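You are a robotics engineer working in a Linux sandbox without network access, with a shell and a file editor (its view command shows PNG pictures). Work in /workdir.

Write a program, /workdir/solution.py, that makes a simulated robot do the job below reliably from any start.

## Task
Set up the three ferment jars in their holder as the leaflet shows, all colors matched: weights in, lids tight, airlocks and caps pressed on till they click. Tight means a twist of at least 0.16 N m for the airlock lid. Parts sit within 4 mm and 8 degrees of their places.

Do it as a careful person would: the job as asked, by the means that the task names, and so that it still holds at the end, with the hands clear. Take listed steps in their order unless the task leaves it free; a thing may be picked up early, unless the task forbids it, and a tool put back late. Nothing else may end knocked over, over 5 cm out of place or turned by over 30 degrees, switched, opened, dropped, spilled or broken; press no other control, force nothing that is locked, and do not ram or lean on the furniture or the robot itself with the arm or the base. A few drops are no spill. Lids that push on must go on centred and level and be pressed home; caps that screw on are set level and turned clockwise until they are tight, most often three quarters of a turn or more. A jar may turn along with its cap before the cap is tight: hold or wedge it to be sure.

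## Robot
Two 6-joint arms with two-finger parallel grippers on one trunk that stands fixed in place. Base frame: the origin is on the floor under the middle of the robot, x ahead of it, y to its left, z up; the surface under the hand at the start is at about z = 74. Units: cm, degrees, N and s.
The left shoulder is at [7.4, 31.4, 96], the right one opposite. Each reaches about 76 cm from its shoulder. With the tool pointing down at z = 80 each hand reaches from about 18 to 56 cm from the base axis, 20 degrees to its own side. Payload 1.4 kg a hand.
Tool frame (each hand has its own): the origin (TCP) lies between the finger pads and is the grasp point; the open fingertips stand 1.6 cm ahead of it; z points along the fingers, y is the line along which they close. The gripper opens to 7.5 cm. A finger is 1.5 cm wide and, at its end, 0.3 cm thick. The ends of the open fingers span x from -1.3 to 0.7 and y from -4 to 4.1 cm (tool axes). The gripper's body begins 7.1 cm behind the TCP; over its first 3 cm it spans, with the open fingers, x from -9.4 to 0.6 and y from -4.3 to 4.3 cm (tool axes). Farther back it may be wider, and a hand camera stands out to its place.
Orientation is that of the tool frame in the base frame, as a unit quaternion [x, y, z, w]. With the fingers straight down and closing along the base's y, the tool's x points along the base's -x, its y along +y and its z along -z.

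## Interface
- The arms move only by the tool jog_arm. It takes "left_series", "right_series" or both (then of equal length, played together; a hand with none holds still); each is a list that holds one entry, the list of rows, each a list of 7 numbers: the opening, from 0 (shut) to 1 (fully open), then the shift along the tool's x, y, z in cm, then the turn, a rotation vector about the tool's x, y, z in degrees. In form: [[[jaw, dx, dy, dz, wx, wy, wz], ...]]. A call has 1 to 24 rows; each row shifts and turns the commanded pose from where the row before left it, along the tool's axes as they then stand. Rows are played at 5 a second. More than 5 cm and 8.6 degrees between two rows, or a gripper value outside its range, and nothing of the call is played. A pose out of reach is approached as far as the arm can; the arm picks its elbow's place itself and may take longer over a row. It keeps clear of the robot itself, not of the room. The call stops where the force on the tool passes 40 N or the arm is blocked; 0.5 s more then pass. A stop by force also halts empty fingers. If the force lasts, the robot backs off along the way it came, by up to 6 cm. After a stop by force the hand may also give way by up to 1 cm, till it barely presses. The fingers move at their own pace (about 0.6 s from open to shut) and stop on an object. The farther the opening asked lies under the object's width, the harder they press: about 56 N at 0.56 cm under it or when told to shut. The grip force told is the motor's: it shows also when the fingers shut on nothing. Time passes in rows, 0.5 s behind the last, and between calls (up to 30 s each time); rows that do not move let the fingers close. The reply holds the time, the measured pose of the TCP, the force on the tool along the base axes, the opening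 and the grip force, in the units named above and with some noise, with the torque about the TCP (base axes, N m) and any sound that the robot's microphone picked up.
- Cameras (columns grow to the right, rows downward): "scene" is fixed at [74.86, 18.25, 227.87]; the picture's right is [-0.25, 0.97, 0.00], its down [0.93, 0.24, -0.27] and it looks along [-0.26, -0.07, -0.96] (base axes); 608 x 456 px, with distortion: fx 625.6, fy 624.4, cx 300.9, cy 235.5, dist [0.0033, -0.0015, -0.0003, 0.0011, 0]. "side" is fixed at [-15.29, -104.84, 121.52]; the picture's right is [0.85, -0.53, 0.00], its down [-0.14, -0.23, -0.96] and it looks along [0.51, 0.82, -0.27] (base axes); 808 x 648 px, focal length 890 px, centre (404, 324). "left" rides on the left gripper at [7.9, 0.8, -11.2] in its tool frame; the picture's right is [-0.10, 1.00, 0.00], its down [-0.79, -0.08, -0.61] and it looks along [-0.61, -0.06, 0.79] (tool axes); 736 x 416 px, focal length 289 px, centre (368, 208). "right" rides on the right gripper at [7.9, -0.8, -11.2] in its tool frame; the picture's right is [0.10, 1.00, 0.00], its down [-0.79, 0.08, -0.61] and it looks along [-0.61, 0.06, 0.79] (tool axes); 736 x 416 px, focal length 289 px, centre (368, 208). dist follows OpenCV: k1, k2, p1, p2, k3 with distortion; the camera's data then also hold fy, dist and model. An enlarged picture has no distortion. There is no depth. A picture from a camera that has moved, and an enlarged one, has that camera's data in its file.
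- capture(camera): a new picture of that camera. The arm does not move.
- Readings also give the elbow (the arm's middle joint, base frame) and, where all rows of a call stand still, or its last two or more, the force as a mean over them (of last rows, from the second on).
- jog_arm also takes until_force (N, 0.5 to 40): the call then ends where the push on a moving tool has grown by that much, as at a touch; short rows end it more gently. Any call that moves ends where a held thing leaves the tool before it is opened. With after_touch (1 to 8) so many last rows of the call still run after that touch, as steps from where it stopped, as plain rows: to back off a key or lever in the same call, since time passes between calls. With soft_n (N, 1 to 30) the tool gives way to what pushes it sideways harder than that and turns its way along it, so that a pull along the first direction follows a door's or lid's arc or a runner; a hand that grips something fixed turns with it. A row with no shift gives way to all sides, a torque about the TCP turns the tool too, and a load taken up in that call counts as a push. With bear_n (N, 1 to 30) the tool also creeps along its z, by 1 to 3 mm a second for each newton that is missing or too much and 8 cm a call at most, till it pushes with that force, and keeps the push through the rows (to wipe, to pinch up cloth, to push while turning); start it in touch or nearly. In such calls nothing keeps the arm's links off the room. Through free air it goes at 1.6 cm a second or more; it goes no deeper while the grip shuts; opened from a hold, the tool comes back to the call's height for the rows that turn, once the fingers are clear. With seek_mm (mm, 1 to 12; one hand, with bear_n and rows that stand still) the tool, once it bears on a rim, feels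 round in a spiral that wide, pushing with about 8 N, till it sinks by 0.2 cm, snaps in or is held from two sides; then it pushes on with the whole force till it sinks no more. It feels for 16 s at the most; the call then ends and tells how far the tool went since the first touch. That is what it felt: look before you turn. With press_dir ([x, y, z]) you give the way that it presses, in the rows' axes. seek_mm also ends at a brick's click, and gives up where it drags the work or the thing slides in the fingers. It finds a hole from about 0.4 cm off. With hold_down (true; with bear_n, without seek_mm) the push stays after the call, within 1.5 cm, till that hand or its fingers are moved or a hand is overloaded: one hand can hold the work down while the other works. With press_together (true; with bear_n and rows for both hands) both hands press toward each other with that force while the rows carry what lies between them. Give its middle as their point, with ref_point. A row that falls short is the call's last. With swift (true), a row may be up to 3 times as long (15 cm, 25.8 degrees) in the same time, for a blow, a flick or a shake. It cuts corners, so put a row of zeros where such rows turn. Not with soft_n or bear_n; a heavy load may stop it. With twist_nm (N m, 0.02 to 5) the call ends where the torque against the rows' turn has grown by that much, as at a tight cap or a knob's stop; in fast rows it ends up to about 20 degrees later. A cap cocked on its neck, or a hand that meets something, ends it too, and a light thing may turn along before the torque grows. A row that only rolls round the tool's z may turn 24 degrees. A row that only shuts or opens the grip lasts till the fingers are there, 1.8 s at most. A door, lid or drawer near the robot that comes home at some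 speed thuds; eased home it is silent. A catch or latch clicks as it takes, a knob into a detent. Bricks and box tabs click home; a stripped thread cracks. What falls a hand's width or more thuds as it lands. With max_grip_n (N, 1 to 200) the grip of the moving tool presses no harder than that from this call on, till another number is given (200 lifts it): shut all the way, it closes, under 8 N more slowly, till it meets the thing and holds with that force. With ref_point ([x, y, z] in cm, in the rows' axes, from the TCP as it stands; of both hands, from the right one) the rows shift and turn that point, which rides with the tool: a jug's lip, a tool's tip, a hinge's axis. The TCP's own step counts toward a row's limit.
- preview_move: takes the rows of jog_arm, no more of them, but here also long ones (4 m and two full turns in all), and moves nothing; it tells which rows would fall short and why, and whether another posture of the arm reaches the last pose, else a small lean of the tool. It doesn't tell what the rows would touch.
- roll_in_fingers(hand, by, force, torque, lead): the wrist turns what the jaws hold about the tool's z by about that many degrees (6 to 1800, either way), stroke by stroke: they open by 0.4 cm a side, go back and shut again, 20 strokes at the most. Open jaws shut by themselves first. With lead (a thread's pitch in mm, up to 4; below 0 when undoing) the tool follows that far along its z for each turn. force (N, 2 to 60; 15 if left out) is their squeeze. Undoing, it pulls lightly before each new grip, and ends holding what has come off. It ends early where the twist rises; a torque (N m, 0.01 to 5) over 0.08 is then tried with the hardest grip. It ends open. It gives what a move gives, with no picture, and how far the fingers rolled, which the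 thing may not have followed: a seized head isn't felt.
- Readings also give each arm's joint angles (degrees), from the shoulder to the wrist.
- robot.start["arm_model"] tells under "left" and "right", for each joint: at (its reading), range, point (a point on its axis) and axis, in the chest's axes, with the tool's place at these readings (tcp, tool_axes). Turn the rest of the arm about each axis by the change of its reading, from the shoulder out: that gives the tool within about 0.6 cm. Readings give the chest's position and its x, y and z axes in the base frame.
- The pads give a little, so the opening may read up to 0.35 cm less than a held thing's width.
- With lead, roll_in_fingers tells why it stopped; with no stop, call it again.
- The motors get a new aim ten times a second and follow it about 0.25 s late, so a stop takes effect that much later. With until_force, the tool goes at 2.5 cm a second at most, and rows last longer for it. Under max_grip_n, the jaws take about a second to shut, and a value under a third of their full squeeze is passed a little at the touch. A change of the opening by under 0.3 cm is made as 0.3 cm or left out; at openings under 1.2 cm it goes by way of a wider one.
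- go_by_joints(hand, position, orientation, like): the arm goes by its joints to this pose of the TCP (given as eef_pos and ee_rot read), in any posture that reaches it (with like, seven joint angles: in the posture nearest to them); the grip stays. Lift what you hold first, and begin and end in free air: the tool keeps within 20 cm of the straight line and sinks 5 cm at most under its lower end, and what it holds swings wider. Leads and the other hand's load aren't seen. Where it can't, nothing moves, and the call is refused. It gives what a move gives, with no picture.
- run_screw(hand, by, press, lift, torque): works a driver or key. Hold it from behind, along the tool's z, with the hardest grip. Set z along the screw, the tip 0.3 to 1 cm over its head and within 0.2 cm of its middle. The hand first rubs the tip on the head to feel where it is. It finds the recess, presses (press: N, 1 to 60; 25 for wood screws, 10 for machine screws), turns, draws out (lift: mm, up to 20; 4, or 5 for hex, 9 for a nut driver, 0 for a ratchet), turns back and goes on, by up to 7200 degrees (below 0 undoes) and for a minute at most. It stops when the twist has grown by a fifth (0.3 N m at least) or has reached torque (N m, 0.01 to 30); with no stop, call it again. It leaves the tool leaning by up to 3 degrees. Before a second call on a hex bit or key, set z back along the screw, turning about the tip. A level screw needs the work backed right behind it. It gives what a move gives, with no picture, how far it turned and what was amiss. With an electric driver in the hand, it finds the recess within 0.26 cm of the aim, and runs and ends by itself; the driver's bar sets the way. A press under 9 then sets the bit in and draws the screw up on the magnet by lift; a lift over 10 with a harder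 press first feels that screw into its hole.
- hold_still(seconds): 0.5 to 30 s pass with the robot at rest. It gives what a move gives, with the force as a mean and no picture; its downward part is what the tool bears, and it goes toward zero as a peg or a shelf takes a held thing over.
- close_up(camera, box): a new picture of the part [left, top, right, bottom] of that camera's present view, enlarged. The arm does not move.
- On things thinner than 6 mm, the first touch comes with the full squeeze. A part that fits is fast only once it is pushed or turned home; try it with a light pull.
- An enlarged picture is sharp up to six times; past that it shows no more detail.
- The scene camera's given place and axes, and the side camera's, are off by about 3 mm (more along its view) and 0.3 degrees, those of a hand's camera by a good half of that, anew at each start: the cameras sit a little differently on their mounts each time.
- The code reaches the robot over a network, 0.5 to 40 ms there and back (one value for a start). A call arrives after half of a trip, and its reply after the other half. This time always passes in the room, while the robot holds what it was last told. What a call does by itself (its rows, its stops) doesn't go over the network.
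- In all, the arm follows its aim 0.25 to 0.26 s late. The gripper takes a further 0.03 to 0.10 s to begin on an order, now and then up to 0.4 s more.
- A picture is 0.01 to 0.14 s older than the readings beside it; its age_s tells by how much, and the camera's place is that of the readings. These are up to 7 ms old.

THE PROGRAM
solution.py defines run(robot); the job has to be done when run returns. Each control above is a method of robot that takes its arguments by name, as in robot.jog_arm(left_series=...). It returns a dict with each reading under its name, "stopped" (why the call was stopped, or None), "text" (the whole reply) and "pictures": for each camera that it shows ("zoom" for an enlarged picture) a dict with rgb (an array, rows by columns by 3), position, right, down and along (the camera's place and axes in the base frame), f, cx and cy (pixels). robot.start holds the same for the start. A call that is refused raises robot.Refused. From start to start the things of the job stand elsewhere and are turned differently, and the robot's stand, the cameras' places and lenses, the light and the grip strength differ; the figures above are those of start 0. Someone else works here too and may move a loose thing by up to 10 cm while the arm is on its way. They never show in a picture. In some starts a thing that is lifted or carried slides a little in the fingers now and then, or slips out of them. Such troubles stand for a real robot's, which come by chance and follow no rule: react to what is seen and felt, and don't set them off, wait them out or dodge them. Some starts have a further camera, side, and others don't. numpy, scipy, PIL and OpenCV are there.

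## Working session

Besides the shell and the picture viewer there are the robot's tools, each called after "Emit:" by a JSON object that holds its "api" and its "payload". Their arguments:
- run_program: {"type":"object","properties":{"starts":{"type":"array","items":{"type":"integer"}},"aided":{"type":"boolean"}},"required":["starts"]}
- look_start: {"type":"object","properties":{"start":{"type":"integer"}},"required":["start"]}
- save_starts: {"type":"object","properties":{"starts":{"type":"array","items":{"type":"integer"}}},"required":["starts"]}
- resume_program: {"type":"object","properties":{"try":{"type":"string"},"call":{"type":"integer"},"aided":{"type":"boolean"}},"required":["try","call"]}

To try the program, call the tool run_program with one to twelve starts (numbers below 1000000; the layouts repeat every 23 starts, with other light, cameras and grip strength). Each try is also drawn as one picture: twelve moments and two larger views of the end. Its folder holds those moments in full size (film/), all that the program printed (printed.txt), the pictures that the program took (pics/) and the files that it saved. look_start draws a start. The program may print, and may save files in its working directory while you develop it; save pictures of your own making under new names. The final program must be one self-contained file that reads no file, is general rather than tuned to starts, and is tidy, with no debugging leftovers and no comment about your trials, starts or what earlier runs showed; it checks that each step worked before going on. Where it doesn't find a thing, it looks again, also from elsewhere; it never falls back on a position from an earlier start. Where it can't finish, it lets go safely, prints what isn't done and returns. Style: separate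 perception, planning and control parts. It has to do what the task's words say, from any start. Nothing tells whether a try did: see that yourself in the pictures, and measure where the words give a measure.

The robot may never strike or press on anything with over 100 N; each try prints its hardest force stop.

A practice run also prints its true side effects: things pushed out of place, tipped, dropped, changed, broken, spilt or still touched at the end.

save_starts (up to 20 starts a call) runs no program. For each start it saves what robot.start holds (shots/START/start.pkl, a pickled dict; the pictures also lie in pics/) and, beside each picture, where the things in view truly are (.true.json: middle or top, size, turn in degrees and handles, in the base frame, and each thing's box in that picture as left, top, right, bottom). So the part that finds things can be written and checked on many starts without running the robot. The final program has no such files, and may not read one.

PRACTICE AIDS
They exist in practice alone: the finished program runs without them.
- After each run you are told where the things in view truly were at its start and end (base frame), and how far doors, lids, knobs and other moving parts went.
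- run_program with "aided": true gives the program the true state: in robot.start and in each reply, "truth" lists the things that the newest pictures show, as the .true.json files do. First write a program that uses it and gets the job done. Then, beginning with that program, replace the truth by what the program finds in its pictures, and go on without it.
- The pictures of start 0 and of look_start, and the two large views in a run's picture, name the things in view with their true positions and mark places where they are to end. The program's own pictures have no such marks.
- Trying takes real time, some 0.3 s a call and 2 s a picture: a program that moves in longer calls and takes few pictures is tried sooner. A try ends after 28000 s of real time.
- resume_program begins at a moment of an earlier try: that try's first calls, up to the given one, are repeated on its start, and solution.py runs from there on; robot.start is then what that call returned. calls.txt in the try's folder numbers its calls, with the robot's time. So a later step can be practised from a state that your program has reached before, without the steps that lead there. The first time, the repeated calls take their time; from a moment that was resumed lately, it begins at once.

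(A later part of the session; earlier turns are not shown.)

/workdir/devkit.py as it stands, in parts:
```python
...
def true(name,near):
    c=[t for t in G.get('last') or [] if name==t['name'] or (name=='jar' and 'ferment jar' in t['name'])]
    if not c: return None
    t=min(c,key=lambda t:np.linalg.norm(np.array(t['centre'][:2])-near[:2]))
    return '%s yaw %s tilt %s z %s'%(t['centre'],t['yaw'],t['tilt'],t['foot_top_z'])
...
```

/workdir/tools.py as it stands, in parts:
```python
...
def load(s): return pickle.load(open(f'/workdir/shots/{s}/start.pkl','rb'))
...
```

Emit:
{"api": "run_program", "payload": {"starts": [24,25,32], "aided": true}}

```text
start 24: the program ran to its end; ended at 28 s after 25 calls; force stops 0; side effects: none; picture: runs/020_start24/film.png
truly, at the start (base frame, cm): jar holder middle [46.8, 15.6, 74.9], turned -35.0 degrees; cabbage ferment jar middle [59.3, 49.0, 80.2], turned -7.0 degrees; pickling weight middle [46.1, 55.8, 76.2], turned 81.0 degrees; beet ferment jar middle [60.9, 38.4, 80.2], turned -27.0 degrees; pickling weight middle [45.2, 45.9, 76.2], turned -1.0 degrees; carrot ferment jar middle [56.7, 59.2, 80.0], turned -34.0 degrees; pickling weight middle [51.9, 38.2, 76.2], turned 91.0 degrees; airlock lid middle [53.5, -27.9, 76.1], turned 156.0 degrees; airlock middle [63.5, -3.9, 76.4], turned 97.0 degrees; airlock cap middle [46.0, -16.5, 75.5], turned 90.0 degrees; airlock lid middle [53.9, -6.2, 76.1], turned 135.0 degrees; airlock middle [62.0, -16.5, 78.7], turned 90.0 degrees; airlock cap middle [46.0, -25.5, 75.5], turned 90.0 degrees; airlock lid middle [54.0, -16.5, 76.1], turned 90.0 degrees; airlock middle [61.2, -21.6, 76.4], turned 87.0 degrees; airlock cap middle [46.0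, -7.5, 75.5], turned 90.0 degrees
truly, at the end (base frame, cm): jar holder middle [46.8, 15.6, 74.9], turned -35.0 degrees; cabbage ferment jar middle [59.3, 49.0, 80.2], turned -7.0 degrees; pickling weight middle [46.1, 55.8, 76.2], turned 81.0 degrees; beet ferment jar middle [60.9, 38.4, 80.2], turned -27.0 degrees; pickling weight middle [45.2, 45.9, 76.2], turned -1.0 degrees; carrot ferment jar middle [56.7, 59.2, 80.0], turned -34.0 degrees; pickling weight middle [51.9, 38.2, 76.2], turned 91.0 degrees; airlock lid middle [53.5, -27.9, 76.1], turned 156.0 degrees; airlock middle [63.5, -3.9, 76.4], turned 97.0 degrees; airlock cap middle [46.0, -16.5, 75.5], turned 90.0 degrees; airlock lid middle [53.9, -6.2, 76.1], turned 135.0 degrees; airlock middle [62.0, -16.5, 78.7], turned 90.0 degrees; airlock cap middle [46.0, -25.5, 75.5], turned 90.0 degrees; airlock lid middle [54.0, -16.5, 76.1], turned 90.0 degrees; airlock middle [61.2, -21.6, 76.4], turned 87.0 degrees; airlock cap middle [46.0, -7.5, 75.5], turned 90.0 degrees

start 25: the program ran to its end; ended at 27 s after 23 calls; force stops 0; side effects: none; picture: runs/020_start25/film.png
truly, at the start (base frame, cm): jar holder middle [51.2, 5.8, 74.9], turned 14.0 degrees; cabbage ferment jar middle [66.7, 28.9, 79.8], turned -6.0 degrees; pickling weight middle [48.5, 38.5, 76.2], turned 90.0 degrees; beet ferment jar middle [59.5, 20.5, 80.2], turned -90.0 degrees; pickling weight middle [50.2, 30.0, 76.2], turned 165.0 degrees; carrot ferment jar middle [58.4, 41.8, 80.2], turned -110.0 degrees; pickling weight middle [51.7, 23.2, 76.2], turned -120.0 degrees; airlock lid middle [54.0, -40.5, 76.1], turned 90.0 degrees; airlock middle [61.9, -15.8, 75.8], turned 143.0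 degrees; airlock cap middle [44.8, -30.5, 75.5], turned 110.0 degrees; airlock lid middle [54.0, -22.5, 76.1], turned 90.0 degrees; airlock middle [70.1, -27.6, 75.6], turned -176.0 degrees; airlock cap middle [45.8, -37.6, 75.5], turned -23.0 degrees; airlock lid middle [54.0, -31.5, 76.1], turned 90.0 degrees; airlock middle [64.8, -35.0, 76.3], turned -87.0 degrees; airlock cap middle [46.0, -22.5, 75.5], turned 90.0 degrees
truly, at the end (base frame, cm): jar holder middle [51.2, 5.8, 74.9], turned 14.0 degrees; cabbage ferment jar middle [66.7, 28.9, 79.8], turned -6.0 degrees; pickling weight middle [48.5, 38.5, 76.2], turned 90.0 degrees; beet ferment jar middle [59.5, 20.5, 80.2], turned -90.0 degrees; pickling weight middle [50.2, 30.0, 76.2], turned 165.0 degrees; carrot ferment jar middle [58.4, 41.8, 80.2], turned -110.0 degrees; pickling weight middle [51.7, 23.2, 76.2], turned -120.0 degrees; airlock lid middle [54.0, -40.5, 76.1], turned 90.0 degrees; airlock middle [61.9, -15.8, 75.8], turned 143.0 degrees; airlock cap middle [44.8, -30.5, 75.5], turned 110.0 degrees; airlock lid middle [54.0, -22.5, 76.1], turned 90.0 degrees; airlock middle [70.1, -27.6, 75.6], turned -176.0 degrees; airlock cap middle [45.8, -37.6, 75.5], turned -23.0 degrees; airlock lid middle [54.0, -31.5, 76.1], turned 90.0 degrees; airlock middle [64.8, -35.0, 76.3], turned -87.0 degrees; airlock cap middle [46.0, -22.5, 75.5], turned 90.0 degrees

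start 32: the program ran to its end; ended at 26 s after 20 calls; force stops 0; side effects: none; picture: runs/020_start32/film.png
truly, at the start (base frame, cm): jar holder middle [54.8, 18.0, 74.9], turned 14.0 degrees; cabbage ferment jar middle [59.5, 44.5, 80.2], turned -90.0 degrees; pickling weight middle [43.3, 49.9, 76.1], turned -14.0 degrees; beet ferment jar middle [66.8, 34.3, 79.8], turned 5.0 degrees; pickling weight middle [45.2, 42.3, 76.2], turned -6.0 degrees; carrot ferment jar middle [62.8, 55.6, 80.2], turned -27.0 degrees; pickling weight middle [44.7, 32.3, 76.2], turned -102.0 degrees; airlock lid middle [53.6, -27.2, 76.1], turned 88.0 degrees; airlock middle [62.3, -2.3, 75.6], turned -176.0 degrees; airlock cap middle [44.7, -17.6, 75.5], turned 145.0 degrees; airlock lid middle [53.4, -5.8, 76.1], turned 91.0 degrees; airlock middle [61.3, -14.3, 76.4], turned 70.0 degrees; airlock cap middle [45.6, -27.0, 75.5], turned 88.0 degrees; airlock lid middle [53.9, -18.2, 76.1], turned 88.0 degrees; airlock middle [61.6, -27.4, 78.7], turned 88.0 degrees; airlock cap middle [44.2, -7.6, 75.5], turned -54.0 degrees
truly, at the end (base frame, cm): jar holder middle [54.8, 18.0, 74.9], turned 14.0 degrees; cabbage ferment jar middle [59.5, 44.5, 80.2], turned -90.0 degrees; pickling weight middle [43.3, 49.9, 76.1], turned -14.0 degrees; beet ferment jar middle [66.8, 34.3, 79.8], turned 5.0 degrees; pickling weight middle [45.2, 42.3, 76.2], turned -6.0 degrees; carrot ferment jar middle [62.8, 55.6, 80.2], turned -27.0 degrees; pickling weight middle [44.7, 32.3, 76.2], turned -102.0 degrees; airlock lid middle [53.6, -27.2, 76.1], turned 88.0 degrees; airlock middle [62.3, -2.3, 75.6], turned -176.0 degrees; airlock cap middle [44.7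, -17.6, 75.5], turned 145.0 degrees; airlock lid middle [53.4, -5.8, 76.1], turned 91.0 degrees; airlock middle [61.3, -14.3, 76.4], turned 70.0 degrees; airlock cap middle [45.6, -27.0, 75.5], turned 88.0 degrees; airlock lid middle [53.9, -18.2, 76.1], turned 88.0 degrees; airlock middle [61.6, -27.4, 78.7], turned 88.0 degrees; airlock cap middle [44.2, -7.6, 75.5], turned -54.0 degrees
```

```bash
cd /workdir; for s in 24 25; do sed -E 's/ +/ /g; s/\[ /[/g; s/ \]/]/g; s/0\././g' runs/020_start$s/dev.txt | cut -c1-330; done
```

```text
[0 0s] [62.78 2.35 86.83] [2. 63.83 41.06 55.11 141. 69.]
[1 4s] clock: 3.5
left_eef_pos: [62.07, 19.24, 89.84]
left_ee_rot: [-.438, .776, .19, .412]
left_ft_force: [-5.3, 2.7, -.2]
left_ft_torque: [-.04, .03, -.01]
left_width: 7.5
left_grip_force: .0
left_joint angles: [21.4, 63.1, .0, 35.6, 62.4, 141.5, 71.0]
left_elbow: [29.8, 2.7, 108.0]
right_eef_pos: [28.61, -42.71, 99.32]
right_ee_rot: [.001, 1.0, -.006, -.002]
right_ft_force: [-1.3, .4, 0
[1 4s] line 1.5
[2 4s] rows 2 dt .9 daim [-1.06 .18 3.11 -3.84 -1.07 -1.71] dq [-.5 .6 2.51 -3.6 -.32 -.7] lag [-.38 .07 1.25 -.84 -.4 -.61] err [.13 -.28 .05] 
[2 4s] settle
[3 5s] rows 1 dt .8 daim [-.12 . -.86 1.62 . .12] dq [-.27 .09 -.38 1.16 -.12 -.33] lag [-.23 -.01 .77 -.37 -.27 -.16] err [-.13 .08 .03] 
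[4 6s] rows 1 dt 1.0 daim [. . -.24 -.89 . .71] dq [-.09 .2 -.71 -.13 -.16 .4] lag [-.14 -.22 1.24 -1.13 -.11 .15] err [.16 .01 .21] 
[4 6s] line 0
[5 7s] rows 2 dt .9 daim [-.65 -.66 3.32 -4.56 .59 -2.07] dq [-.55 -.22 3.4 -4.89 .09 -1.69] lag [-.24 -.66 1.16 -.8 .38 -.23] err [.28 -.08 .42] 
[5 7s] settle
[6 8s] rows 1 dt .8 daim [. . .28 . . .66] dq [.02 -.35 2.32 -1.41 .21 .22] lag [-.26 -.31 -.88 .61 .17 .22] err [.01 .05 -.32] 
[7 9s] rows 1 dt .7 daim [.01 . .07 .3 -.77 .] dq [-.08 .04 -1.45 1.5 -.41 .16] lag [-.17 -.35 .63 -.59 -.2 .05] err [.02 .02 .19] 
[7 9s] shut
[8 12s] rows 2 dt 3.0 daim [. . . . . .] dq [.02 -.27 1.72 -1.51 .08 -.07] lag [-.19 -.08 -1.09 .92 -.28 .12] err [-.03 .04 -.31] 
[8 12s] open
[9 13s] rows 2 dt 1.3 daim [. . . . . .] dq [-. .02 -.06 .03 . -.01] lag [-.18 -.1 -1.02 .89 -.28 .13] err [-.02 .04 -.3] 
[9 13s] line 1.5
[10 14s] rows 2 dt 1.0 daim [1.09 .38 -2.71 3.86 1.04 1.14] dq [.66 .06 -3.25 4.47 .42 1.08] lag [.25 .22 -.48 .28 .34 .19] err [-.03 .13 -.31] 
[11 15s] rows 1 dt .7 daim [. . . . . .] dq [.01 -.05 .02 -.01 -. .05] lag [.24 .27 -.5 .29 .34 .14] err [-.02 .11 -.27] 
[12 15s] rows 1 dt .8 daim [. . . . . .] dq [.01 -.01 -. . . -.] lag [.23 .27 -.5 .29 .34 .14] err [-.02 .1 -.26] 
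[12 15s] settle
[13 16s] rows 1 dt .7 daim [-.02 -.03 -.19 .27 -.94 -.64] dq [-. .08 -1.49 1.13 -.25 -.22] lag [.22 .16 .8 -.57 -.35 -.28] err [.06 .02 .31] 
[14 17s] rows 1 dt .8 daim [. . . . . .] dq [.01 .04 -.03 .09 -. -.02] lag [.2 .12 .84 -.65 -.35 -.25] err [.03 .01 .28] 
[15 18s] rows 1 dt .7 daim [. . .29 -.73 .02 .64] dq [-.02 -.04 .41 -.92 -.07 .41] lag [.22 .16 .72 -.47 -.26 -.03] err [.24 -.08 .17] 
[16 18s] rows 1 dt .8 daim [. . . . . .] dq [.01 .03 -.02 .01 .02 -.03] lag [.21 .13 .74 -.48 -.28 .] err [.24 -.08 .16] 
[16 18s] line 0
[17 19s] rows 2 dt .9 daim [-1.06 .6 2.4 -3.42 -.01 -1.62] dq [-.51 .24 3.82 -4.61 .03 -1.68] lag [-.34 .49 -.68 .7 -.31 .06] err [.01 -.1 -.34] 
[18 20s] rows 1 dt .8 daim [. . . . . .] dq [-.01 -.01 . . .01 .05] lag [-.33 .5 -.69 .7 -.32 .01] err [.01 -.09 -.33] 
[19 21s] rows 1 dt .7 daim [. . . . . .] dq [-.01 -. . . . -.] lag [-.32 .5 -.69 .7 -.32 .01] err [.01 -.08 -.33] 
[19 21s] settle
[20 22s] rows 1 dt .8 daim [.02 -.11 .15 .02 .94 .39] dq [-.05 .27 -.47 .32 .25 .13] lag [-.25 .12 -.07 .4 .36 .27] err [.05 .03 -.32] 
[21 22s] rows 1 dt .7 daim [. . . . . .] dq [-.03 .05 -.02 -.01 . -.07] lag [-.21 .07 -.05 .42 .36 .34] err [.05 .06 -.35] 
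[22 23s] rows 1 dt .8 daim [. . -.85 .86 -.95 .14] dq [.01 . -1.56 1.75 -.2 .61] lag [-.22 .07 .66 -.48 -.4 -.14] err [.04 -.01 .29] 
[23 24s] rows 1 dt .7 daim [. . . . . .] dq [-.02 -.01 -.01 -.01 -.03 .] lag [-.21 .08 .67 -.46 -.37 -.14] err [.05 -. .3] 
[23 24s] shut
[24 27s] rows 2 dt 2.8 daim [. . . . . .] dq [-.07 .04 .66 -.66 -.3 -.1] lag [-.14 .04 .01 .19 -.07 -.04] err [.03 -.01 -.09] 
[24 27s] open
[25 28s] rows 2 dt 1.3 daim [. . . . . .] dq [.01 -.01 .32 -.16 .01 -.02] lag [-.16 .05 -.32 .35 -.08 -.02] err [-.03 . -.24] 
[25 28s] clock: 27.9
left_eef_pos: [62.74, 2.35, 86.6]
left_ee_rot: [-.438, .778, .192, .407]
left_ft_force: [.2, -.5, -.1]
left_mean force: [1.47, -.88, .08]
left_ft_torque: [.0, .0, -.04]
left_width: 7.34
left_grip_force: .1
left_joint angles: [19.9, 63.9, .0, 41.3, 54.9, 14.8, 69.2]
left_elbow: [3.2, 21.2, 107.6]
right_eef_pos: [28.61, -42.71, 99.32]
right_ee_rot: [.001, 1.0, -.006, -.002]
right_ft_force: [-.1, -.4, .5]
right_mean force: [-.03, .21, .07]
right_ft_torque: [.0, -.01, .01]
right_width: 7.5
right_grip_force: .1
right_joint angles: [-24.8, 5.7, .0, 95.7, 78.5, 9.7, -24.7]
right_elbow: [1.19, -31.89, 122.31]
left joints allow a turn about the tool's z of: [2.0, -4.0]
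chest position: [.02, -.0, 96.01]
chest axes: [[1.0, .0, .0], [.0, 1.0, .0], [.0, .0, 1.0]]
[0 0s] [56.41 -11.66 9.] [2. 55.13 42.17 6.71 9. .]
[1 4s] clock: 4.3
left_eef_pos: [28.0, 44.38, 95.87]
left_ee_rot: [-.002, 1.0, .005, .0]
left_ft_force: [.2, -.1, .5]
left_ft_torque: [.01, -.01, .01]
left_width: 7.49
left_grip_force: .1
left_joint angles: [-28.3, 6.1, .0, 103.0, 7.6, 9.5, -28.1]
left_elbow: [1.19, 32.3, 122.19]
right_eef_pos: [55.96, -11.67, 93.07]
right_ee_rot: [-.169, .966, .039, .19]
right_ft_force: [-4.0, -1.8, -1
[1 4s] line 1.5
[2 5s] rows 2 dt .9 daim [.04 -1.28 3.95 -3.38 .9 -.7] dq [.11 .3 3.4 -2.91 .68 -.38] lag [.16 -1.03 .67 -.75 .41 -.26] err [-.08 -.01 -.19] 
[2 5s] settle
[2 5s] line 0
[3 6s] rows 2 dt 1.0 daim [-.39 .13 2.81 -3.28 -.66 .56] dq [-.12 .14 2.13 -2.88 -.09 .28] lag [-.12 -1.04 1.34 -1.15 -.16 .02] err [.09 -.01 .3] 
[3 6s] settle
[4 7s] rows 1 dt .7 daim [. .07 -.21 .03 -.15 -.51] dq [-.14 -.39 .88 -.62 -.29 -.16] lag [.02 -.58 .25 -.5 -.02 -.33] err [.09 -.07 .25] 
[5 8s] rows 1 dt .8 daim [.36 . .65 -.4 .76 .] dq [.3 -.02 .61 -.76 .52 -.02] lag [.08 -.56 .28 -.14 .21 -.32] err [.14 .08 .02] 
[5 8s] shut
[6 11s] rows 2 dt 2.9 daim [. . . . . .] dq [-.01 -.07 -.9 .77 .01 -.12] lag [.1 -.49 1.18 -.9 .2 -.19] err [.17 .06 .48] 
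[6 11s] open
[7 12s] rows 2 dt 1.5 daim [. . . . . .] dq [.01 -.09 1.31 -.8 .02 .05] lag [.09 -.4 -.13 -.1 .18 -.25] err [.03 .01 -.05] 
[7 12s] line 1.5
[8 13s] rows 2 dt 1.0 daim [-.34 .92 -3.57 4.35 -.58 .41] dq [-.18 .14 -4.71 4.53 -.23 -.05] lag [-.07 .39 1.02 -.29 -.17 .21] err [.12 -.06 .42] 
[9 14s] rows 1 dt .7 daim [. . . . . .] dq [-. -.02 .02 -.02 -.01 -.06] lag [-.07 .41 .99 -.27 -.16 .27] err [.12 -.06 .42] 
[10 15s] rows 1 dt .8 daim [. . . . . .] dq [. . . . . .] lag [-.07 .41 .99 -.27 -.16 .27] err [.12 -.06 .42] 
[10 15s] settle
[11 15s] rows 1 dt .7 daim [. . .23 -.66 -.25 .04] dq [.03 .23 -.05 -.01 -.01 .08] lag [-.1 .18 1.28 -.92 -.41 .24] err [.11 -.03 .24] 
[12 16s] rows 1 dt .8 daim [. . . . . .] dq [-. -. -. -.02 -.04 -.05] lag [-.1 .18 1.28 -.9 -.36 .29] err [.12 -.02 .25] 
[13 17s] rows 1 dt .7 daim [. . -.3 .07 -.07 .05] dq [-.1 .04 .94 -.65 -.36 -.01] lag [.01 .14 .03 -.18 -.08 .35] err [.06 -.03 -.22] 
[14 18s] rows 1 dt .7 daim [. . . . . .] dq [.02 .02 -.18 .02 .01 .07] lag [-.02 .11 .21 -.2 -.09 .29] err [.1 .02 -.15] 
[14 18s] line 0
[15 18s] rows 2 dt 1.0 daim [.3 .31 3.18 -3.27 .82 .12] dq [.26 .37 3.66 -3.55 .6 .29] lag [.02 .05 -.27 .08 .14 .11] err [-.09 .04 -.62] 
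[16 19s] rows 1 dt .7 daim [. . . . . .] dq [-. .02 . -.01 -. .] lag [.02 .04 -.27 .08 .14 .11] err [-.09 .04 -.64] 
[17 20s] rows 1 dt .8 daim [. . . . . .] dq [. . . . . .] lag [.02 .04 -.27 .08 .14 .11] err [-.09 .04 -.64] 
[17 20s] settle
[18 21s] rows 1 dt .7 daim [. -1.77 .27 . .27 -.55] dq [-.02 -.73 -.1 .51 .09 .03] lag [.03 -1. .1 -.42 .32 -.47] err [-.16 -.03 .03] 
[19 21s] rows 1 dt .7 daim [. . . . . .] dq [-.01 -.01 -.02 -.01 . -.01] lag [.05 -.99 .11 -.42 .32 -.46] err [-.14 -.04 .05] 
[20 22s] rows 1 dt .8 daim [. . .31 -.27 -.02 -.06] dq [-.07 -.47 1.1 -1.14 -.04 -.41] lag [.12 -.52 -.68 .45 .34 -.12] err [.01 -.08 -.] 
[21 23s] rows 1 dt .7 daim [. . . . . .] dq [.03 -.01 -.01 . .02 .01] lag [.09 -.51 -.67 .45 .32 -.12] err [. -.05 .01] 
[21 23s] shut
[22 26s] rows 2 dt 2.8 daim [. . . . . .] dq [.08 -.23 -.96 .59 .44 -.08] lag [.01 -.28 .29 -.14 -.12 -.05] err [.16 -.06 .68] 
[22 26s] open
[23 27s] rows 2 dt 1.3 daim [. . . . . .] dq [-.04 -.07 -. .26 -. -.01] lag [.04 -.21 .3 -.4 -.12 -.03] err [.07 -.13 .72] 
[23 27s] clock: 27.0
left_eef_pos: [28.0, 44.37, 95.87]
left_ee_rot: [-.003, 1.0, .005, .0]
left_ft_force: [-.2, .0, .9]
left_mean force: [.05, -.04, .16]
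left_ft_torque: [.0, -.01, -.02]
left_width: 7.49
left_grip_force: .1
left_joint angles: [-28.3, 6.1, .0, 103.0, 7.6, 9.5, -28.1]
left_elbow: [1.3, 32.32, 122.2]
right_eef_pos: [56.46, -11.78, 9.71]
right_ee_rot: [-.172, .965, .028, .196]
right_ft_force: [-2.8, -.7, -.3]
right_mean force: [-1.02, -.56, -.48]
right_ft_torque: [.02, -.02, -.01]
right_width: 7.31
right_grip_force: .1
right_joint angles: [2.1, 54.0, .0, 42.8, 6.4, 9.7, -.3]
right_elbow: [27.89, -22.02, 111.49]
right joints allow a turn about the tool's z of: [12.0, -12.0]
chest position: [-.01, -.01, 95.99]
chest axes: [[1.0, .0, .0], [.0, 1.0, .0], [.0, .0, 1.0]]
head pan, tilt: [3.8, 54.5]
```

```bash
cd /workdir; grep -E "rows|line|shut|open" runs/020_start32/dev.txt | sed -E 's/ +/ /g; s/\[ /[/g; s/ \]/]/g; s/([ [-])0\./\1./g' | cut -c1-230; grep -n "joints allow" runs/020_start*/dev.txt
```

```text
[1 4s] line 1.5
[2 5s] rows 2 dt 1.0 daim [-.81 1.67 1.11 -2.45 -1.08 -1.12] dq [-.31 1.7 .88 -2.82 -.15 -.87] lag [-.2 .81 -.31 .02 -.31 -.04] err [-.1 -.01 -.18] 
[2 5s] line 0
[3 6s] rows 2 dt .9 daim [-.48 1.71 -.01 -2.14 -.21 -.25] dq [-.45 1.87 .06 -2.09 -.36 -.22] lag [-.23 .65 -.38 -.03 -.16 -.06] err [-.03 -.09 -.17] 
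[3 6s] shut
[4 9s] rows 2 dt 3.4 daim [. . . . . .] dq [-.03 .16 -.2 -.09 .02 .02] lag [-.2 .49 -.18 .06 -.18 -.08] err [.08 -.09 -.17] 
[4 9s] open
[5 11s] rows 2 dt 1.3 daim [. . . . . .] dq [-.01 .01 -.01 -.01 -. -.] lag [-.19 .48 -.17 .07 -.18 -.08] err [.08 -.08 -.17] 
[5 11s] line 1.5
[6 12s] rows 2 dt 1.0 daim [.88 -3.05 -.56 2.95 1.18 .92] dq [.39 -1.53 -.21 2.98 .57 .53] lag [.3 -1.04 -.52 .04 .43 .3] err [-.23 .19 -.54] 
[7 12s] rows 1 dt .7 daim [. . . . . .] dq [.01 . .02 -.07 . -.01] lag [.29 -1.04 -.54 .11 .43 .31] err [-.21 .18 -.55] 
[8 13s] rows 1 dt .8 daim [. . . . . .] dq [.01 -.01 -. . . .] lag [.29 -1.03 -.54 .11 .43 .31] err [-.21 .17 -.54] 
[9 14s] rows 1 dt .7 daim [-.01 -.35 .07 -.77 -.97 .] dq [.1 -.44 -.23 -.6 -.15 .05] lag [.18 -.95 -.24 -.06 -.39 .26] err [.11 -.09 .1] 
[10 15s] rows 1 dt .8 daim [. . . . . .] dq [-. .01 -.01 -.01 -. -.] lag [.18 -.96 -.23 -.06 -.39 .27] err [.12 -.09 .1] 
[11 15s] rows 1 dt .7 daim [. . . . . .] dq [.03 -.03 .03 -.02 .08 -.] lag [.15 -.93 -.26 -.04 -.47 .27] err [.11 -.09 .12] 
[11 15s] line 0
[12 16s] rows 2 dt 1.0 daim [-.89 3.24 .83 -2.19 -.21 -.86] dq [-.34 1.99 .1 -1.59 -.34 -.07] lag [-.4 .33 .48 -.64 -.33 -.53] err [-.04 -.2 -.09] 
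[13 17s] rows 1 dt .7 daim [. . . . . .] dq [. -.01 -. . . -.] lag [-.4 .34 .48 -.64 -.33 -.52] err [-.04 -.2 -.08] 
[14 18s] rows 1 dt .8 daim [. . . . . .] dq [. . . . . .] lag [-.4 .34 .48 -.64 -.33 -.52] err [-.04 -.2 -.08] 
[15 19s] rows 1 dt .7 daim [.08 . -.31 .28 1.38 .08] dq [-.12 -.02 -. -.01 .72 -.19] lag [-.2 .36 .17 -.35 .33 -.25] err [.02 .13 .01] 
[16 19s] rows 1 dt .8 daim [. . . . . .] dq [-. .01 . -. -. .] lag [-.2 .35 .17 -.35 .33 -.25] err [.01 .13 -.] 
[17 20s] rows 1 dt .7 daim [. . . . -1.14 .] dq [-.1 -.01 .28 -.6 -.6 -.12] lag [-.1 .36 -.12 .25 -.21 -.13] err [.09 .02 -.11] 
[18 21s] rows 1 dt .8 daim [. . . . . .] dq [. -.02 .01 .01 . .] lag [-.1 .38 -.13 .24 -.21 -.13] err [.09 .02 -.1] 
[18 21s] shut
[19 24s] rows 2 dt 3.3 daim [. . . . . .] dq [.02 .02 -.01 -. -.03 -.09] lag [-.12 .36 -.12 .24 -.18 -.04] err [.08 . -.12] 
[19 24s] open
[20 26s] rows 2 dt 1.4 daim [. . . . . .] dq [.01 -.01 .01 .01 .01 .07] lag [-.13 .36 -.13 .23 -.19 -.1] err [.07 -.01 -.12] 
runs/020_start24/dev.txt:69:left joints allow a turn about the tool's z of: [20.0, -40.0]
runs/020_start25/dev.txt:67:right joints allow a turn about the tool's z of: [120.0, -120.0]
runs/020_start32/dev.txt:64:left joints allow a turn about the tool's z of: [160.0, -70.0]
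```

```bash
cd /workdir; for s in 25 29 33 35; do ./L 017_start$s 0 2000 | grep -E "twist|HOLD.*lid|confirm.*lid" | uniq | cut -c1-120 | head -12; done; echo; for k in jar weight lid; do echo $k; cat runs/017_*/dev.txt | grep "inspect $k" | awk '{printf "%s ", $9}'; echo; done
```

```text
[260 335s] HOLD orange lid right h1.1 t55 at [53.87 -31.44 74.83]
[290 381s] HOLD orange lid left h1.1 t50 at [60.31 9.03 84.5]
[300 406s] twist 110 of 110 stiff False tq [-0.05 -0.09 0.04] F [-7.1 0.4 2.7] w 5.72
[308 420s] twist 110 of 110 stiff False tq [-0.11 -0.19 0.06] F [-7.1 0.5 2.2] w 5.75
[316 436s] twist 110 of 110 stiff False tq [-0.15 0.04 0.06] F [-4.7 0.3 3.] w 5.69
[322 448s] twist 110 of 110 stiff False tq [-0.04 -0.16 0.07] F [-6.3 1.1 2.8] w 5.69
[330 463s] twist 88 of 110 stiff True tq [0.17 0.03 0.01] F [2.6 0. 1.4] w 5.72
[338 474s] twist 5 of 40 stiff True tq [0.03 -0.01 0.02] F [-4.4 2.9 -0.8] w 5.69
[346 484s] look 136 confirm lid x2 score 0.58 len 47 surp 0.0 [-0.02 0.02 -0.03] [-0.5 -0. -0.]
[346 484s] confirm orange lid est [-0.02 0.02 -0.03] lean 0.5 TRUE [0. 0. 0.] tilt 0/0
[346 484s] HOLD purple lid right h1.1 t35 at [53.91 -22.41 74.74]
[390 538s] HOLD purple lid left h1.1 t35 at [51. 6.89 84.5]
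[247 336s] HOLD green lid right h1.1 t15 at [52.58 -25.71 75.]
[268 365s] HOLD green lid left h1.1 t40 at [34.04 -4.79 73.91]
[306 415s] HOLD green lid left h1.1 t50 at [64.38 14.89 84.5]
[317 435s] twist 100 of 100 stiff False tq [-0.07 -0.14 0.05] F [-7.6 0.3 2.7] w 5.68
[323 449s] twist 100 of 100 stiff False tq [-0.12 -0.06 0.08] F [-5.3 -0.1 2.2] w 5.68
[329 462s] twist 100 of 100 stiff False tq [-0.09 -0.18 0.1] F [-8. 0.5 2.9] w 5.68
[335 476s] twist 100 of 100 stiff False tq [-0.07 -0.12 0.12] F [-9.1 -1. 1.4] w 5.70
[341 487s] twist 100 of 100 stiff False tq [-0.1 -0.04 0.01] F [-0.1 0.4 3.9] w 5.68
[347 498s] twist 26 of 100 stiff True tq [0.04 0.05 0.] F [-3.2 1.2 0.5] w 5.68
[353 508s] twist 11 of 40 stiff True tq [0.08 0.01 0.05] F [-1.5 0.8 -0.2] w 5.68
[361 517s] look 141 confirm lid x2 score 0.49 len 47 surp 0.1 [0.04 0.02 -0.08] [-0.6 0.4 -0.]
[361 517s] confirm green lid est [0.04 0.02 -0.08] lean 0.7 TRUE [0. 0. 0.] tilt 0/0
[248 346s] HOLD purple lid right h1.1 t15 at [47.01 -23.85 74.66]
[287 401s] HOLD purple lid right h1.1 t15 at [40.88 -0.41 84.5]
[299 424s] twist 180 of 180 stiff False tq [0.09 -0.08 0.07] F [-3. -4.2 1.7] w 5.66
[308 443s] twist 180 of 180 stiff False tq [0.14 -0.1 0.06] F [-2.3 -3.2 2.1] w 5.66
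[315 461s] twist 170 of 180 stiff True tq [0.04 0.08 0.02] F [1.1 0.9 0.6] w 5.64
[322 473s] twist 4 of 40 stiff True tq [-0.03 0.05 0.] F [0.9 0.3 -0.6] w 5.69
[326 477s] HOLD purple lid right h1.1 t15 at [40.99 -0.31 83.9]
[336 489s] twist 2 of 180 stiff True tq [-0.04 0.07 0.01] F [-1.7 -0.4 -1.2] w 5.69
[342 496s] twist 3 of 40 stiff True tq [0. 0.06 0.] F [-0.7 -0.8 -0.8] w 5.69
[346 500s] HOLD purple lid right h1.1 t15 at [41.02 -0.25 83.9]
[354 511s] twist 2 of 180 stiff True tq [0. 0.03 -0.02] F [-2.2 -2.2 -1.7] w 5.66
[360 518s] twist 2 of 40 stiff True tq [0.03 0.06 0.01] F [0.4 0. 0.] w 5.66
[252 343s] HOLD orange lid right h1.1 t40 at [53.81 -22.02 74.95]
[264 370s] HOLD orange lid right h1.1 t40 at [53.99 -21.28 75.29]
[273 383s] HOLD orange lid right h1.1 t40 at [55.34 -21.64 76.13]
[283 397s] HOLD orange lid right h1.1 t40 at [56.25 -21.9 76.53]
[293 410s] HOLD orange lid right h1.1 t40 at [57.18 -22.33 76.97]
[302 423s] HOLD orange lid right h1.1 t40 at [57.82 -22.44 77.13]
[312 437s] HOLD orange lid right h1.1 t45 at [58.12 -22.06 77.13]
[323 452s] HOLD orange lid right h1.1 t40 at [58.29 -22.17 77.06]

jar
0.55 0.61 0.60 0.46 0.57 0.51 0.47 0.59 0.54 0.53 0.53 0.57 0.55 0.57 0.52 0.58 0.52 0.57 0.54 
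weight
0.65 0.60 0.63 0.62 0.61 0.60 0.62 0.56 0.55 0.63 0.60 0.60 0.51 0.51 0.53 0.60 0.61 0.52 
lid
0.57 0.59 0.54 0.61 0.53 0.59 0.56 0.61 0.57 0.60 0.62 0.62 0.59 0.68 0.61 0.59 0.59 0.59 0.60 0.60 0.59 0.59 0.22 0.24 0.16 0.21 0.19 0.23 0.21 0.22 0.22 0.23 0.20 0.21 0.21 0.19 0.18 0.18 
```

```bash
cd /workdir; ./L 017_start33 322 345 'look' | cut -c1-150; ./L 017_start35 252 275 | cut -c1-150; python showlook.py 017_start35 $(./L 017_start35 252 266 | grep "inspect lid" | awk '{print $4}' | head -1)  $(./L 017_start35 252 266 | grep "follow_b" | awk '{print $4 "r"}' | head -1)
```

```text
[322 473s] ODD jog_arm {'stopped': 'stopped in row 4 (right hand): the torque grew by the amount asked; th'}
[322 473s] twist 4 of 40 stiff True tq [-0.03 0.05 0.] F [0.9 0.3 -0.6] w 5.69
[326 477s] PRINT purple lid: the left arm has no clear route
[326 477s] HOLD purple lid right h1.1 t15 at [40.99 -0.31 83.9]
[334 487s] shut purple lid w 5.69 grip 36.3 est-true [0.63 -0.18 -0.07] tilt 0/0
[336 489s] ODD jog_arm {'stopped': 'stopped in row 3 (right hand): the torque grew by the amount asked; th'}
[336 489s] twist 2 of 180 stiff True tq [-0.04 0.07 0.01] F [-1.7 -0.4 -1.2] w 5.69
[340 494s] shut purple lid w 5.69 grip 32.4 est-true [0.7 -0.15 -0.07] tilt 0/0
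[342 496s] ODD jog_arm {'stopped': 'stopped in row 4 (right hand): the torque grew by the amount asked; th'}
[342 496s] twist 3 of 40 stiff True tq [0. 0.06 0.] F [-0.7 -0.8 -0.8] w 5.69
[252 343s] look 114 view_seat jar x1 score 0.61 len 50 surp 0.9 [0.13 0.16 0.05] [-0. 0.1 -0.3]
[252 343s] look 115 confirm weight x2 score 0.38 len 29 surp 0.5 [0.13 -0.11 0.01] [0.3 -0.3 -0.]
[252 343s] look 116 confirm weight x2 score 0.37 len 29 surp 0.2 [0.13 -0.12 0.02] [0.3 -0.3 -0.]
[252 343s] confirm weight est [0.13 -0.11 0.01] lean 0.4 TRUE [0.1 -0.1 0.05] tilt 0/0
[252 343s] CHECKPOINT orange lid
[252 343s] HOLD orange lid right h1.1 t40 at [53.81 -22.02 74.95]
[255 356s] look 117 follow_boards holder x1 score 0.63 len 181 surp 4.1 [-0.02 -0.16 0.1] [0.2 0.2 0.2]
[255 356s] look 118 follow_boards parts tray x1 score 0.56 len 45 surp 6.6 [-0.17 -0.36 0.09] [-0.2 0.1 0.1]
[256 356s] look 119 inspect lid x1 score 0.22 len 25 surp 6.4 [0.22 0.79 0.34] [-1.8 1.6 -0.1]
[256 356s] look 120 inspect lid x1 score 0.24 len 25 surp 6.3 [0.87 0.01 0.83] [-6. -3.2 0.1]
[261 366s] PRINT orange lid: the fingers closed to 0.0 cm on the orange lid
[264 370s] HOLD orange lid right h1.1 t40 at [53.99 -21.28 75.29]
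[266 371s] look 121 follow_boards holder x1 score 0.57 len 106 surp 7.3 [-0.17 0.21 0.26] [0.4 0. 0.4]
[266 371s] look 122 follow_boards parts tray x1 score 0.56 len 39 surp 5.7 [-0.11 0.21 0.12] [-0.1 -0. 0.1]
[267 371s] look 123 inspect lid x1 score 0.16 len 28 surp 7.4 [0.28 0.15 0.5] [-0.1 -6.5 0.5]
[267 371s] look 124 inspect lid x1 score 0.21 len 25 surp 10.0 [1.39 -0.55 0.84] [8.2 1.8 -0.4]
[270 379s] PRINT orange lid: the fingers closed to 0.0 cm on the orange lid
[273 383s] HOLD orange lid right h1.1 t40 at [55.34 -21.64 76.13]
[275 384s] look 125 follow_boards holder x1 score 0.60 len 93 surp 2.9 [-0.05 0.01 0.18] [0.3 -0. 0.3]
```

View /workdir/tmp/a.png

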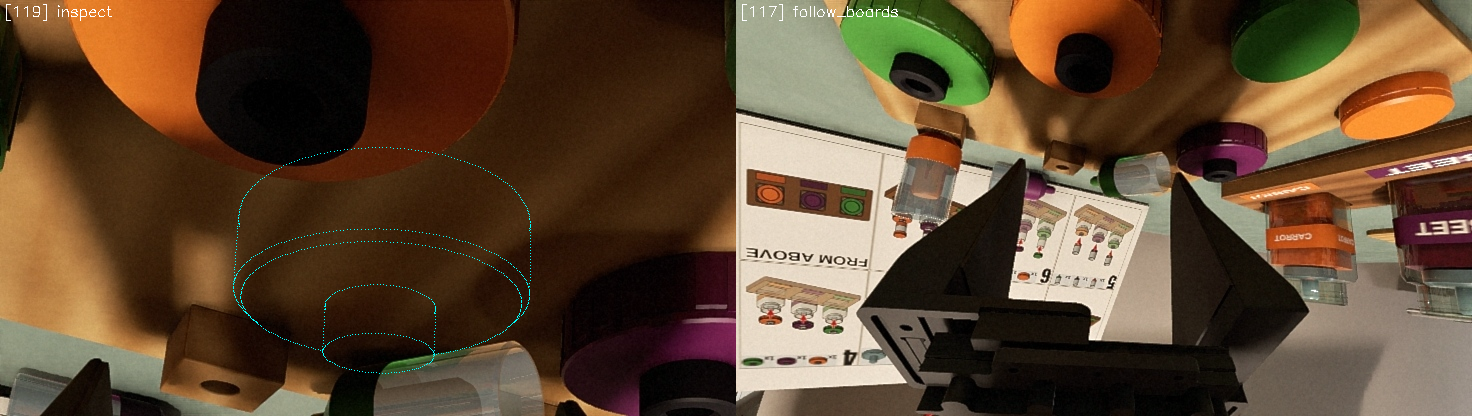

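```bash
cd /workdir; cat tmp/fake.py; sed -n 1,40p exp_plan2.py; ls shots | wc -l; ls shots | tr '\n' ' '
```

```text
"""Dry run on a kinematic stand-in with perfect perception: finds crashes in the control flow."""
import sys,pickle; sys.path.insert(0,'/workdir')
import lib
from lib import *
start=pickle.load(open('/workdir/shots/0/start.pkl','rb'))
class Fake:
    def __init__(s): s.start=start; s.job=None; s.n=0; s.tw=0; s.rows=0; s.calls=0; s.pics=0
    def reply(s,**k):
        r=dict(start); r.update(stopped=None,heard=None); r.update(k)
        for a in s.job.arms:
            q=a.aim-a.give(UP*a.load)
            if k.get('stopped'): q=a.q
            T=a.chain.forward(q); j=np.zeros(7); j[a.chain.real]=q/DEG
            r[a.name+'_joint angles']=j; r[a.name+'_eef_pos']=T[:3,3]; r[a.name+'_ee_rot']=Rotation.from_matrix(T[:3,:3]).as_quat()
            w=a.opening
            if w==0:
                f=sys._getframe(2)
                while f and 'grip' not in f.f_locals: f=f.f_back
                w=(f.f_locals['grip'] if f else a.grip).width
            r[a.name+'_width']=w
        return r
    def jog_arm(s,**k):
        s.calls+=1
        for n in('left','right'):
            for row in k.get(n+'_series',[[]])[0]:
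                s.rows+=1; assert np.isfinite(row).all() and np.linalg.norm(row[1:4])<5 and np.linalg.norm(row[4:])<8.6,row
        if 'twist_nm' in k:
            s.tw+=1
            if s.tw%5 in(4,0): return s.reply(stopped='the torque grew')
        return s.reply(heard='snap')
    def capture(s,camera,box=None):
        s.pics+=1; p=dict(start['pictures'][camera])
        for a in s.job.arms:
            if a.name==camera:
                C=a.chain.forward(a.q)@a.mount; p.update(position=C[:3,3],right=C[:3,0],down=C[:3,1],along=C[:3,2])
        return dict(pictures={camera:p,'zoom':p})
    close_up=capture
lib.search_pose=lambda views,shape,mean,*a,**k: Fit(mean,np.eye(6),.6,50,0)
Eyes.forget_moved=lambda s,x: []
for s in sys.argv[1:]:
    R=Fake(); job=R.job=Job(R)
    def mk(shots):
        for t,P in zip(job.world.things,pickle.load(open(f'/workdir/tmp/world{s}.pkl','rb'))):
            if t.local is None: t.T=P
    job.eyes.make_out=mk
    def lower(arm,goal,f=job.skills.lower): f(arm,goal); arm.line(goal); return 0
    job.skills.lower=lower
    try: job.work()
    except Trouble as t: print('give up',t)
    job.finish(); print(s,R.calls,'calls',R.rows,'rows',R.pics,'pics','sim %.0f s'%(R.calls*.5+R.rows*.2))
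import sys,time,pickle
from lib import *
np.set_printoptions(precision=1,suppress=True,linewidth=200)
class R: start=pickle.load(open('shots/0/start.pkl','rb'))
for s in map(int,sys.argv[1:]):
    job=Job(R); w=job.world; arms=job.arms
    for t,P in zip(w.things,pickle.load(open(f'tmp/world{s}.pkl','rb'))): t.T=P
    t0=time.time(); print(s,w.holder.T[:2,3])
    for kind in w.KINDS:
        todo=list(w.parts[kind]); o=[]
        while todo:
            p=plan_next(arms,w,todo); todo.remove(p); d=str(p.colour)[0]+':'
            for k in range(3):
                m=plan_move(arms,p,w.seat(p),w.known([p]))
                d+=' %s t%.0f'%(m.arm.name[0],m.grip.tilt)
                if m.spot is None: break
                p.T=m.spot; d+=' ->'
            a=m.arm; c,T,drop=best_release(a,kind,m.grip.offsets,m.grip.width,w.seat(p),w.known([p]))
            a.q=a.joints_for(shifted(T,(SPECS[kind].travel+1.6-drop)*UP)); a.width=m.grip.width
            b=w.below(p); r=min(p.shape.radius,b.shape.radius); o_=job.skills.other(a)
            pts=apply(w.seat(p),np.vstack([outline(SPECS[kind].travel + z, r, count=8) for z in (-4 * (kind != 'jar'), -1, 0, 1)]))
            L=plan_lookout(o_,a,pts,w.known([p,b]))
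            if L is None: d+=' NOLOOK'
            else:
                cam=apply(L,o_.mount[:3,3])-pts.mean(0); own=apply(a.T,a.mount[:3,3])-pts.mean(0)
                d+=' [d%.0f el%.0f an%.0f]'%(np.linalg.norm(cam),90-angle_between(cam,UP)/DEG,angle_between(cam,own)/DEG)
            w.put_in_seat(p,False)
            if kind=='lid':
                h=plan_turn(arms,p,w.known([p])); d+=' turn %s t%d %.0f'%(h.arm.name[0],h.grip.tilt,h.arc/DEG)
            if kind in('airlock','cap'):
                h=plan_press(arms,p,w.known([p])); d+=' F%.0f>%s t%d F%.0f'%(a.hardest_push(T),h.arm.name[0],h.grip.tilt,h.arm.hardest_push(h.T))
            w.put_in_seat(p,True); o.append(d)
        print('  ',kind[:3],' | '.join(o),'%.0fs'%(time.time()-t0))
23
0 1 10 11 12 13 14 15 16 17 18 19 2 20 21 22 3 4 5 6 7 8 9 
```

```bash
cd /workdir; grep -n "^def " tools.py; ls shots/3 shots/3/pics; python - <<'E'
import json,glob
seen={}
for f in glob.glob('/workdir/shots/3/pics/*.true.json'):
    d=json.load(open(f))
    for t in (d if isinstance(d,list) else d.get('things',d)):
        seen[(t['name'],tuple(t['centre']))]=t
for t in seen.values(): print({k:v for k,v in t.items() if k not in('box',)})
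E
ls tmp/world*; grep -ln "world{" *.py tmp/*.py
```

```text
3:def load(s): return pickle.load(open(f'/workdir/shots/{s}/start.pkl','rb'))
4:def truth(s):
11:def mosaic(imgs, cols, name):
18:def rectify(pic,X,half,ppc=60,ex=None,ey=None,grid=1.0):
32:def draw(view,bodies,img=None,col=(0,255,255),k=1,spacing=0.15):
41:def tpose(t):
shots/3:
pics
start.pkl

shots/3/pics:
000_left.json
000_left.png
000_left.true.json
000_right.json
000_right.png
000_right.true.json
000_scene.json
000_scene.png
000_scene.true.json
000_side.json
000_side.png
000_side.true.json
{'name': 'jar holder', 'centre': [41.0, 5.4, 74.9], 'size': [29.0, 11.0, 1.8], 'yaw': 21.0, 'tilt': 0, 'foot_top_z': [74.0, 75.8]}
{'name': 'cabbage ferment jar', 'centre': [52.0, 33.1, 80.2], 'size': [5.9, 5.9, 10.8], 'yaw': 154.0, 'tilt': 0, 'foot_top_z': [74.8, 85.6]}
{'name': 'pickling weight', 'centre': [43.2, 46.3, 76.2], 'size': [4.2, 4.2, 2.9], 'yaw': -150.0, 'tilt': 0, 'foot_top_z': [74.8, 77.7]}
{'name': 'beet ferment jar', 'centre': [61.2, 29.1, 79.8], 'size': [5.9, 5.9, 10.8], 'yaw': -5.0, 'tilt': 11, 'foot_top_z': [73.9, 85.7]}
{'name': 'pickling weight', 'centre': [61.2, 21.5, 75.4], 'size': [4.2, 4.2, 2.9], 'yaw': -14.0, 'tilt': 0, 'foot_top_z': [74.0, 76.9]}
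{'name': 'carrot ferment jar', 'centre': [51.7, 45.6, 80.2], 'size': [5.9, 5.9, 10.8], 'yaw': -69.0, 'tilt': 0, 'foot_top_z': [74.8, 85.6]}
{'name': 'pickling weight', 'centre': [44.4, 36.9, 76.2], 'size': [4.2, 4.2, 2.9], 'yaw': 92.0, 'tilt': 0, 'foot_top_z': [74.8, 77.7]}
{'name': 'airlock lid', 'centre': [49.0, -35.5, 76.1], 'size': [5.8, 5.8, 2.6], 'yaw': 90.0, 'tilt': 0, 'foot_top_z': [74.8, 77.4]}
{'name': 'airlock', 'centre': [57.0, -17.5, 78.7], 'size': [3.2, 3.2, 7.0], 'yaw': 90.0, 'tilt': 0, 'foot_top_z': [75.2, 82.2]}
{'name': 'airlock cap', 'centre': [40.1, -25.8, 75.5], 'size': [3.9, 3.9, 1.4], 'yaw': 28.0, 'tilt': 0, 'foot_top_z': [74.8, 76.1]}
{'name': 'airlock lid', 'centre': [49.0, -17.5, 76.1], 'size': [5.8, 5.8, 2.6], 'yaw': 90.0, 'tilt': 0, 'foot_top_z': [74.8, 77.4]}
{'name': 'airlock', 'centre': [57.0, -26.5, 78.7], 'size': [3.2, 3.2, 7.0], 'yaw': 90.0, 'tilt': 0, 'foot_top_z': [75.2, 82.2]}
{'name': 'airlock cap', 'centre': [41.0, -35.5, 75.5], 'size': [3.9, 3.9, 1.4], 'yaw': 90.0, 'tilt': 0, 'foot_top_z': [74.8, 76.1]}
{'name': 'airlock lid', 'centre': [49.0, -26.5, 76.1], 'size': [5.8, 5.8, 2.6], 'yaw': 90.0, 'tilt': 0, 'foot_top_z': [74.8, 77.4]}
{'name': 'airlock', 'centre': [57.0, -35.5, 78.7], 'size': [3.2, 3.2, 7.0], 'yaw': 90.0, 'tilt': 0, 'foot_top_z': [75.2, 82.2]}
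{'name': 'airlock cap', 'centre': [42.0, -12.6, 75.2], 'size': [3.9, 3.9, 1.4], 'yaw': 103.0, 'tilt': 18, 'foot_top_z': [73.9, 76.6]}
tmp/world23.pkl
tmp/world24.pkl
tmp/world25.pkl
tmp/world27.pkl
tmp/world28.pkl
tmp/world29.pkl
tmp/world32.pkl
tmp/world33.pkl
exp_cache.py
exp_plan.py
exp_plan2.py
exp_stroke.py
tmp/fake.py
```

```bash
cd /workdir; sed -n 1,60p tools.py; cat exp_cache.py; python - <<'E'
import pickle,numpy as np
np.set_printoptions(precision=2,suppress=True,linewidth=200)
for s in (24,27,29,33):
    W=pickle.load(open(f'tmp/world{s}.pkl','rb')); print(s,[ (T[:2,3].round(1).tolist(), round(np.degrees(np.arctan2(T[1,0],T[0,0])))) for T in W[:4]])
E
```

```text
import pickle, json, numpy as np, cv2
from PIL import Image
def load(s): return pickle.load(open(f'/workdir/shots/{s}/start.pkl','rb'))
def truth(s):
    import glob
    out={}
    for f in glob.glob(f'/workdir/shots/{s}/pics/*.true.json'):
        for t in json.load(open(f))['things']:
            out[(t['name'],tuple(t['centre']))]=t
    return list(out.values())
def mosaic(imgs, cols, name):
    h=max(i.shape[0] for i in imgs); w=max(i.shape[1] for i in imgs)
    rows=(len(imgs)+cols-1)//cols
    M=np.zeros((rows*h,cols*w,3),np.uint8)
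    for k,i in enumerate(imgs):
        M[(k//cols)*h:(k//cols)*h+i.shape[0],(k%cols)*w:(k%cols)*w+i.shape[1]]=i
    Image.fromarray(M).save(name)
def rectify(pic,X,half,ppc=60,ex=None,ey=None,grid=1.0):
    """view of a plane through X (default: vertical, facing the camera) with a cm grid"""
    X=np.array(X,float)
    if ex is None:
        d=X-pic['position']; ex=np.cross(d,[0,0,1]); ex/=np.linalg.norm(ex); ey=np.array([0,0,-1.])
    a=np.arange(-half[0]*ppc,half[0]*ppc)/ppc; b=np.arange(-half[1]*ppc,half[1]*ppc)/ppc
    P=X+a[None,:,None]*ex+b[:,None,None]*ey-pic['position']; z=P@pic['along']
    u=pic['f']*(P@pic['right'])/z+pic['cx']; v=pic['f']*(P@pic['down'])/z+pic['cy']
    im=cv2.remap(pic['rgb'],u.astype('f4'),v.astype('f4'),cv2.INTER_CUBIC)
    if grid:
        for i in np.arange(-int(half[0]/grid),int(half[0]/grid)+1)*grid:
            for j in np.arange(-int(half[1]/grid),int(half[1]/grid)+1)*grid:
                cv2.circle(im,(int((i+half[0])*ppc),int((j+half[1])*ppc)),2 if i==0 or j==0 else 1,(0,255,255),-1)
    return im
def draw(view,bodies,img=None,col=(0,255,255),k=1,spacing=0.15):
    import lib
    if img is None: img=cv2.resize(view.rgb,None,fx=k,fy=k,interpolation=cv2.INTER_CUBIC)
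    for sh,T in bodies:
        _,px,_,w=lib.seen_edges(view,sh,T,spacing)
        for p in px:
            x,y=np.round((p+.5)*k-.5).astype(int)
            if 0<=y<img.shape[0] and 0<=x<img.shape[1]: img[y,x]=col
    return img
def tpose(t):
    import lib
    R=lib.rot([0,0,np.radians(t['yaw'])]); return lib.pose(np.array(t['centre'])-[0,0,t['size'][2]/2],R)
from exp_parts import *
for s in map(int,sys.argv[1:]):
    w,eyes,shots,T=setup(s); eyes.make_out(shots); print(s,report(w,T))
    pickle.dump([t.T for t in w.things],open(f'tmp/world{s}.pkl','wb'))
24 [([46.6, 15.0], -35), ([53.7, -17.1], 0), ([53.8, 43.7], 0), ([73.6, -20.9], 2)]
27 [([51.8, 12.9], -4), ([53.6, -16.4], 0), ([52.6, 43.9], -2), ([72.5, -23.4], -2)]
29 [([55.8, 11.8], -156), ([53.2, -16.7], -3), ([53.7, 43.8], 180), ([71.2, -31.2], -3)]
33 [([41.7, -0.1], 94), ([48.9, -31.6], 180), ([48.6, 30.1], 177), ([67.7, -41.1], -2)]
```

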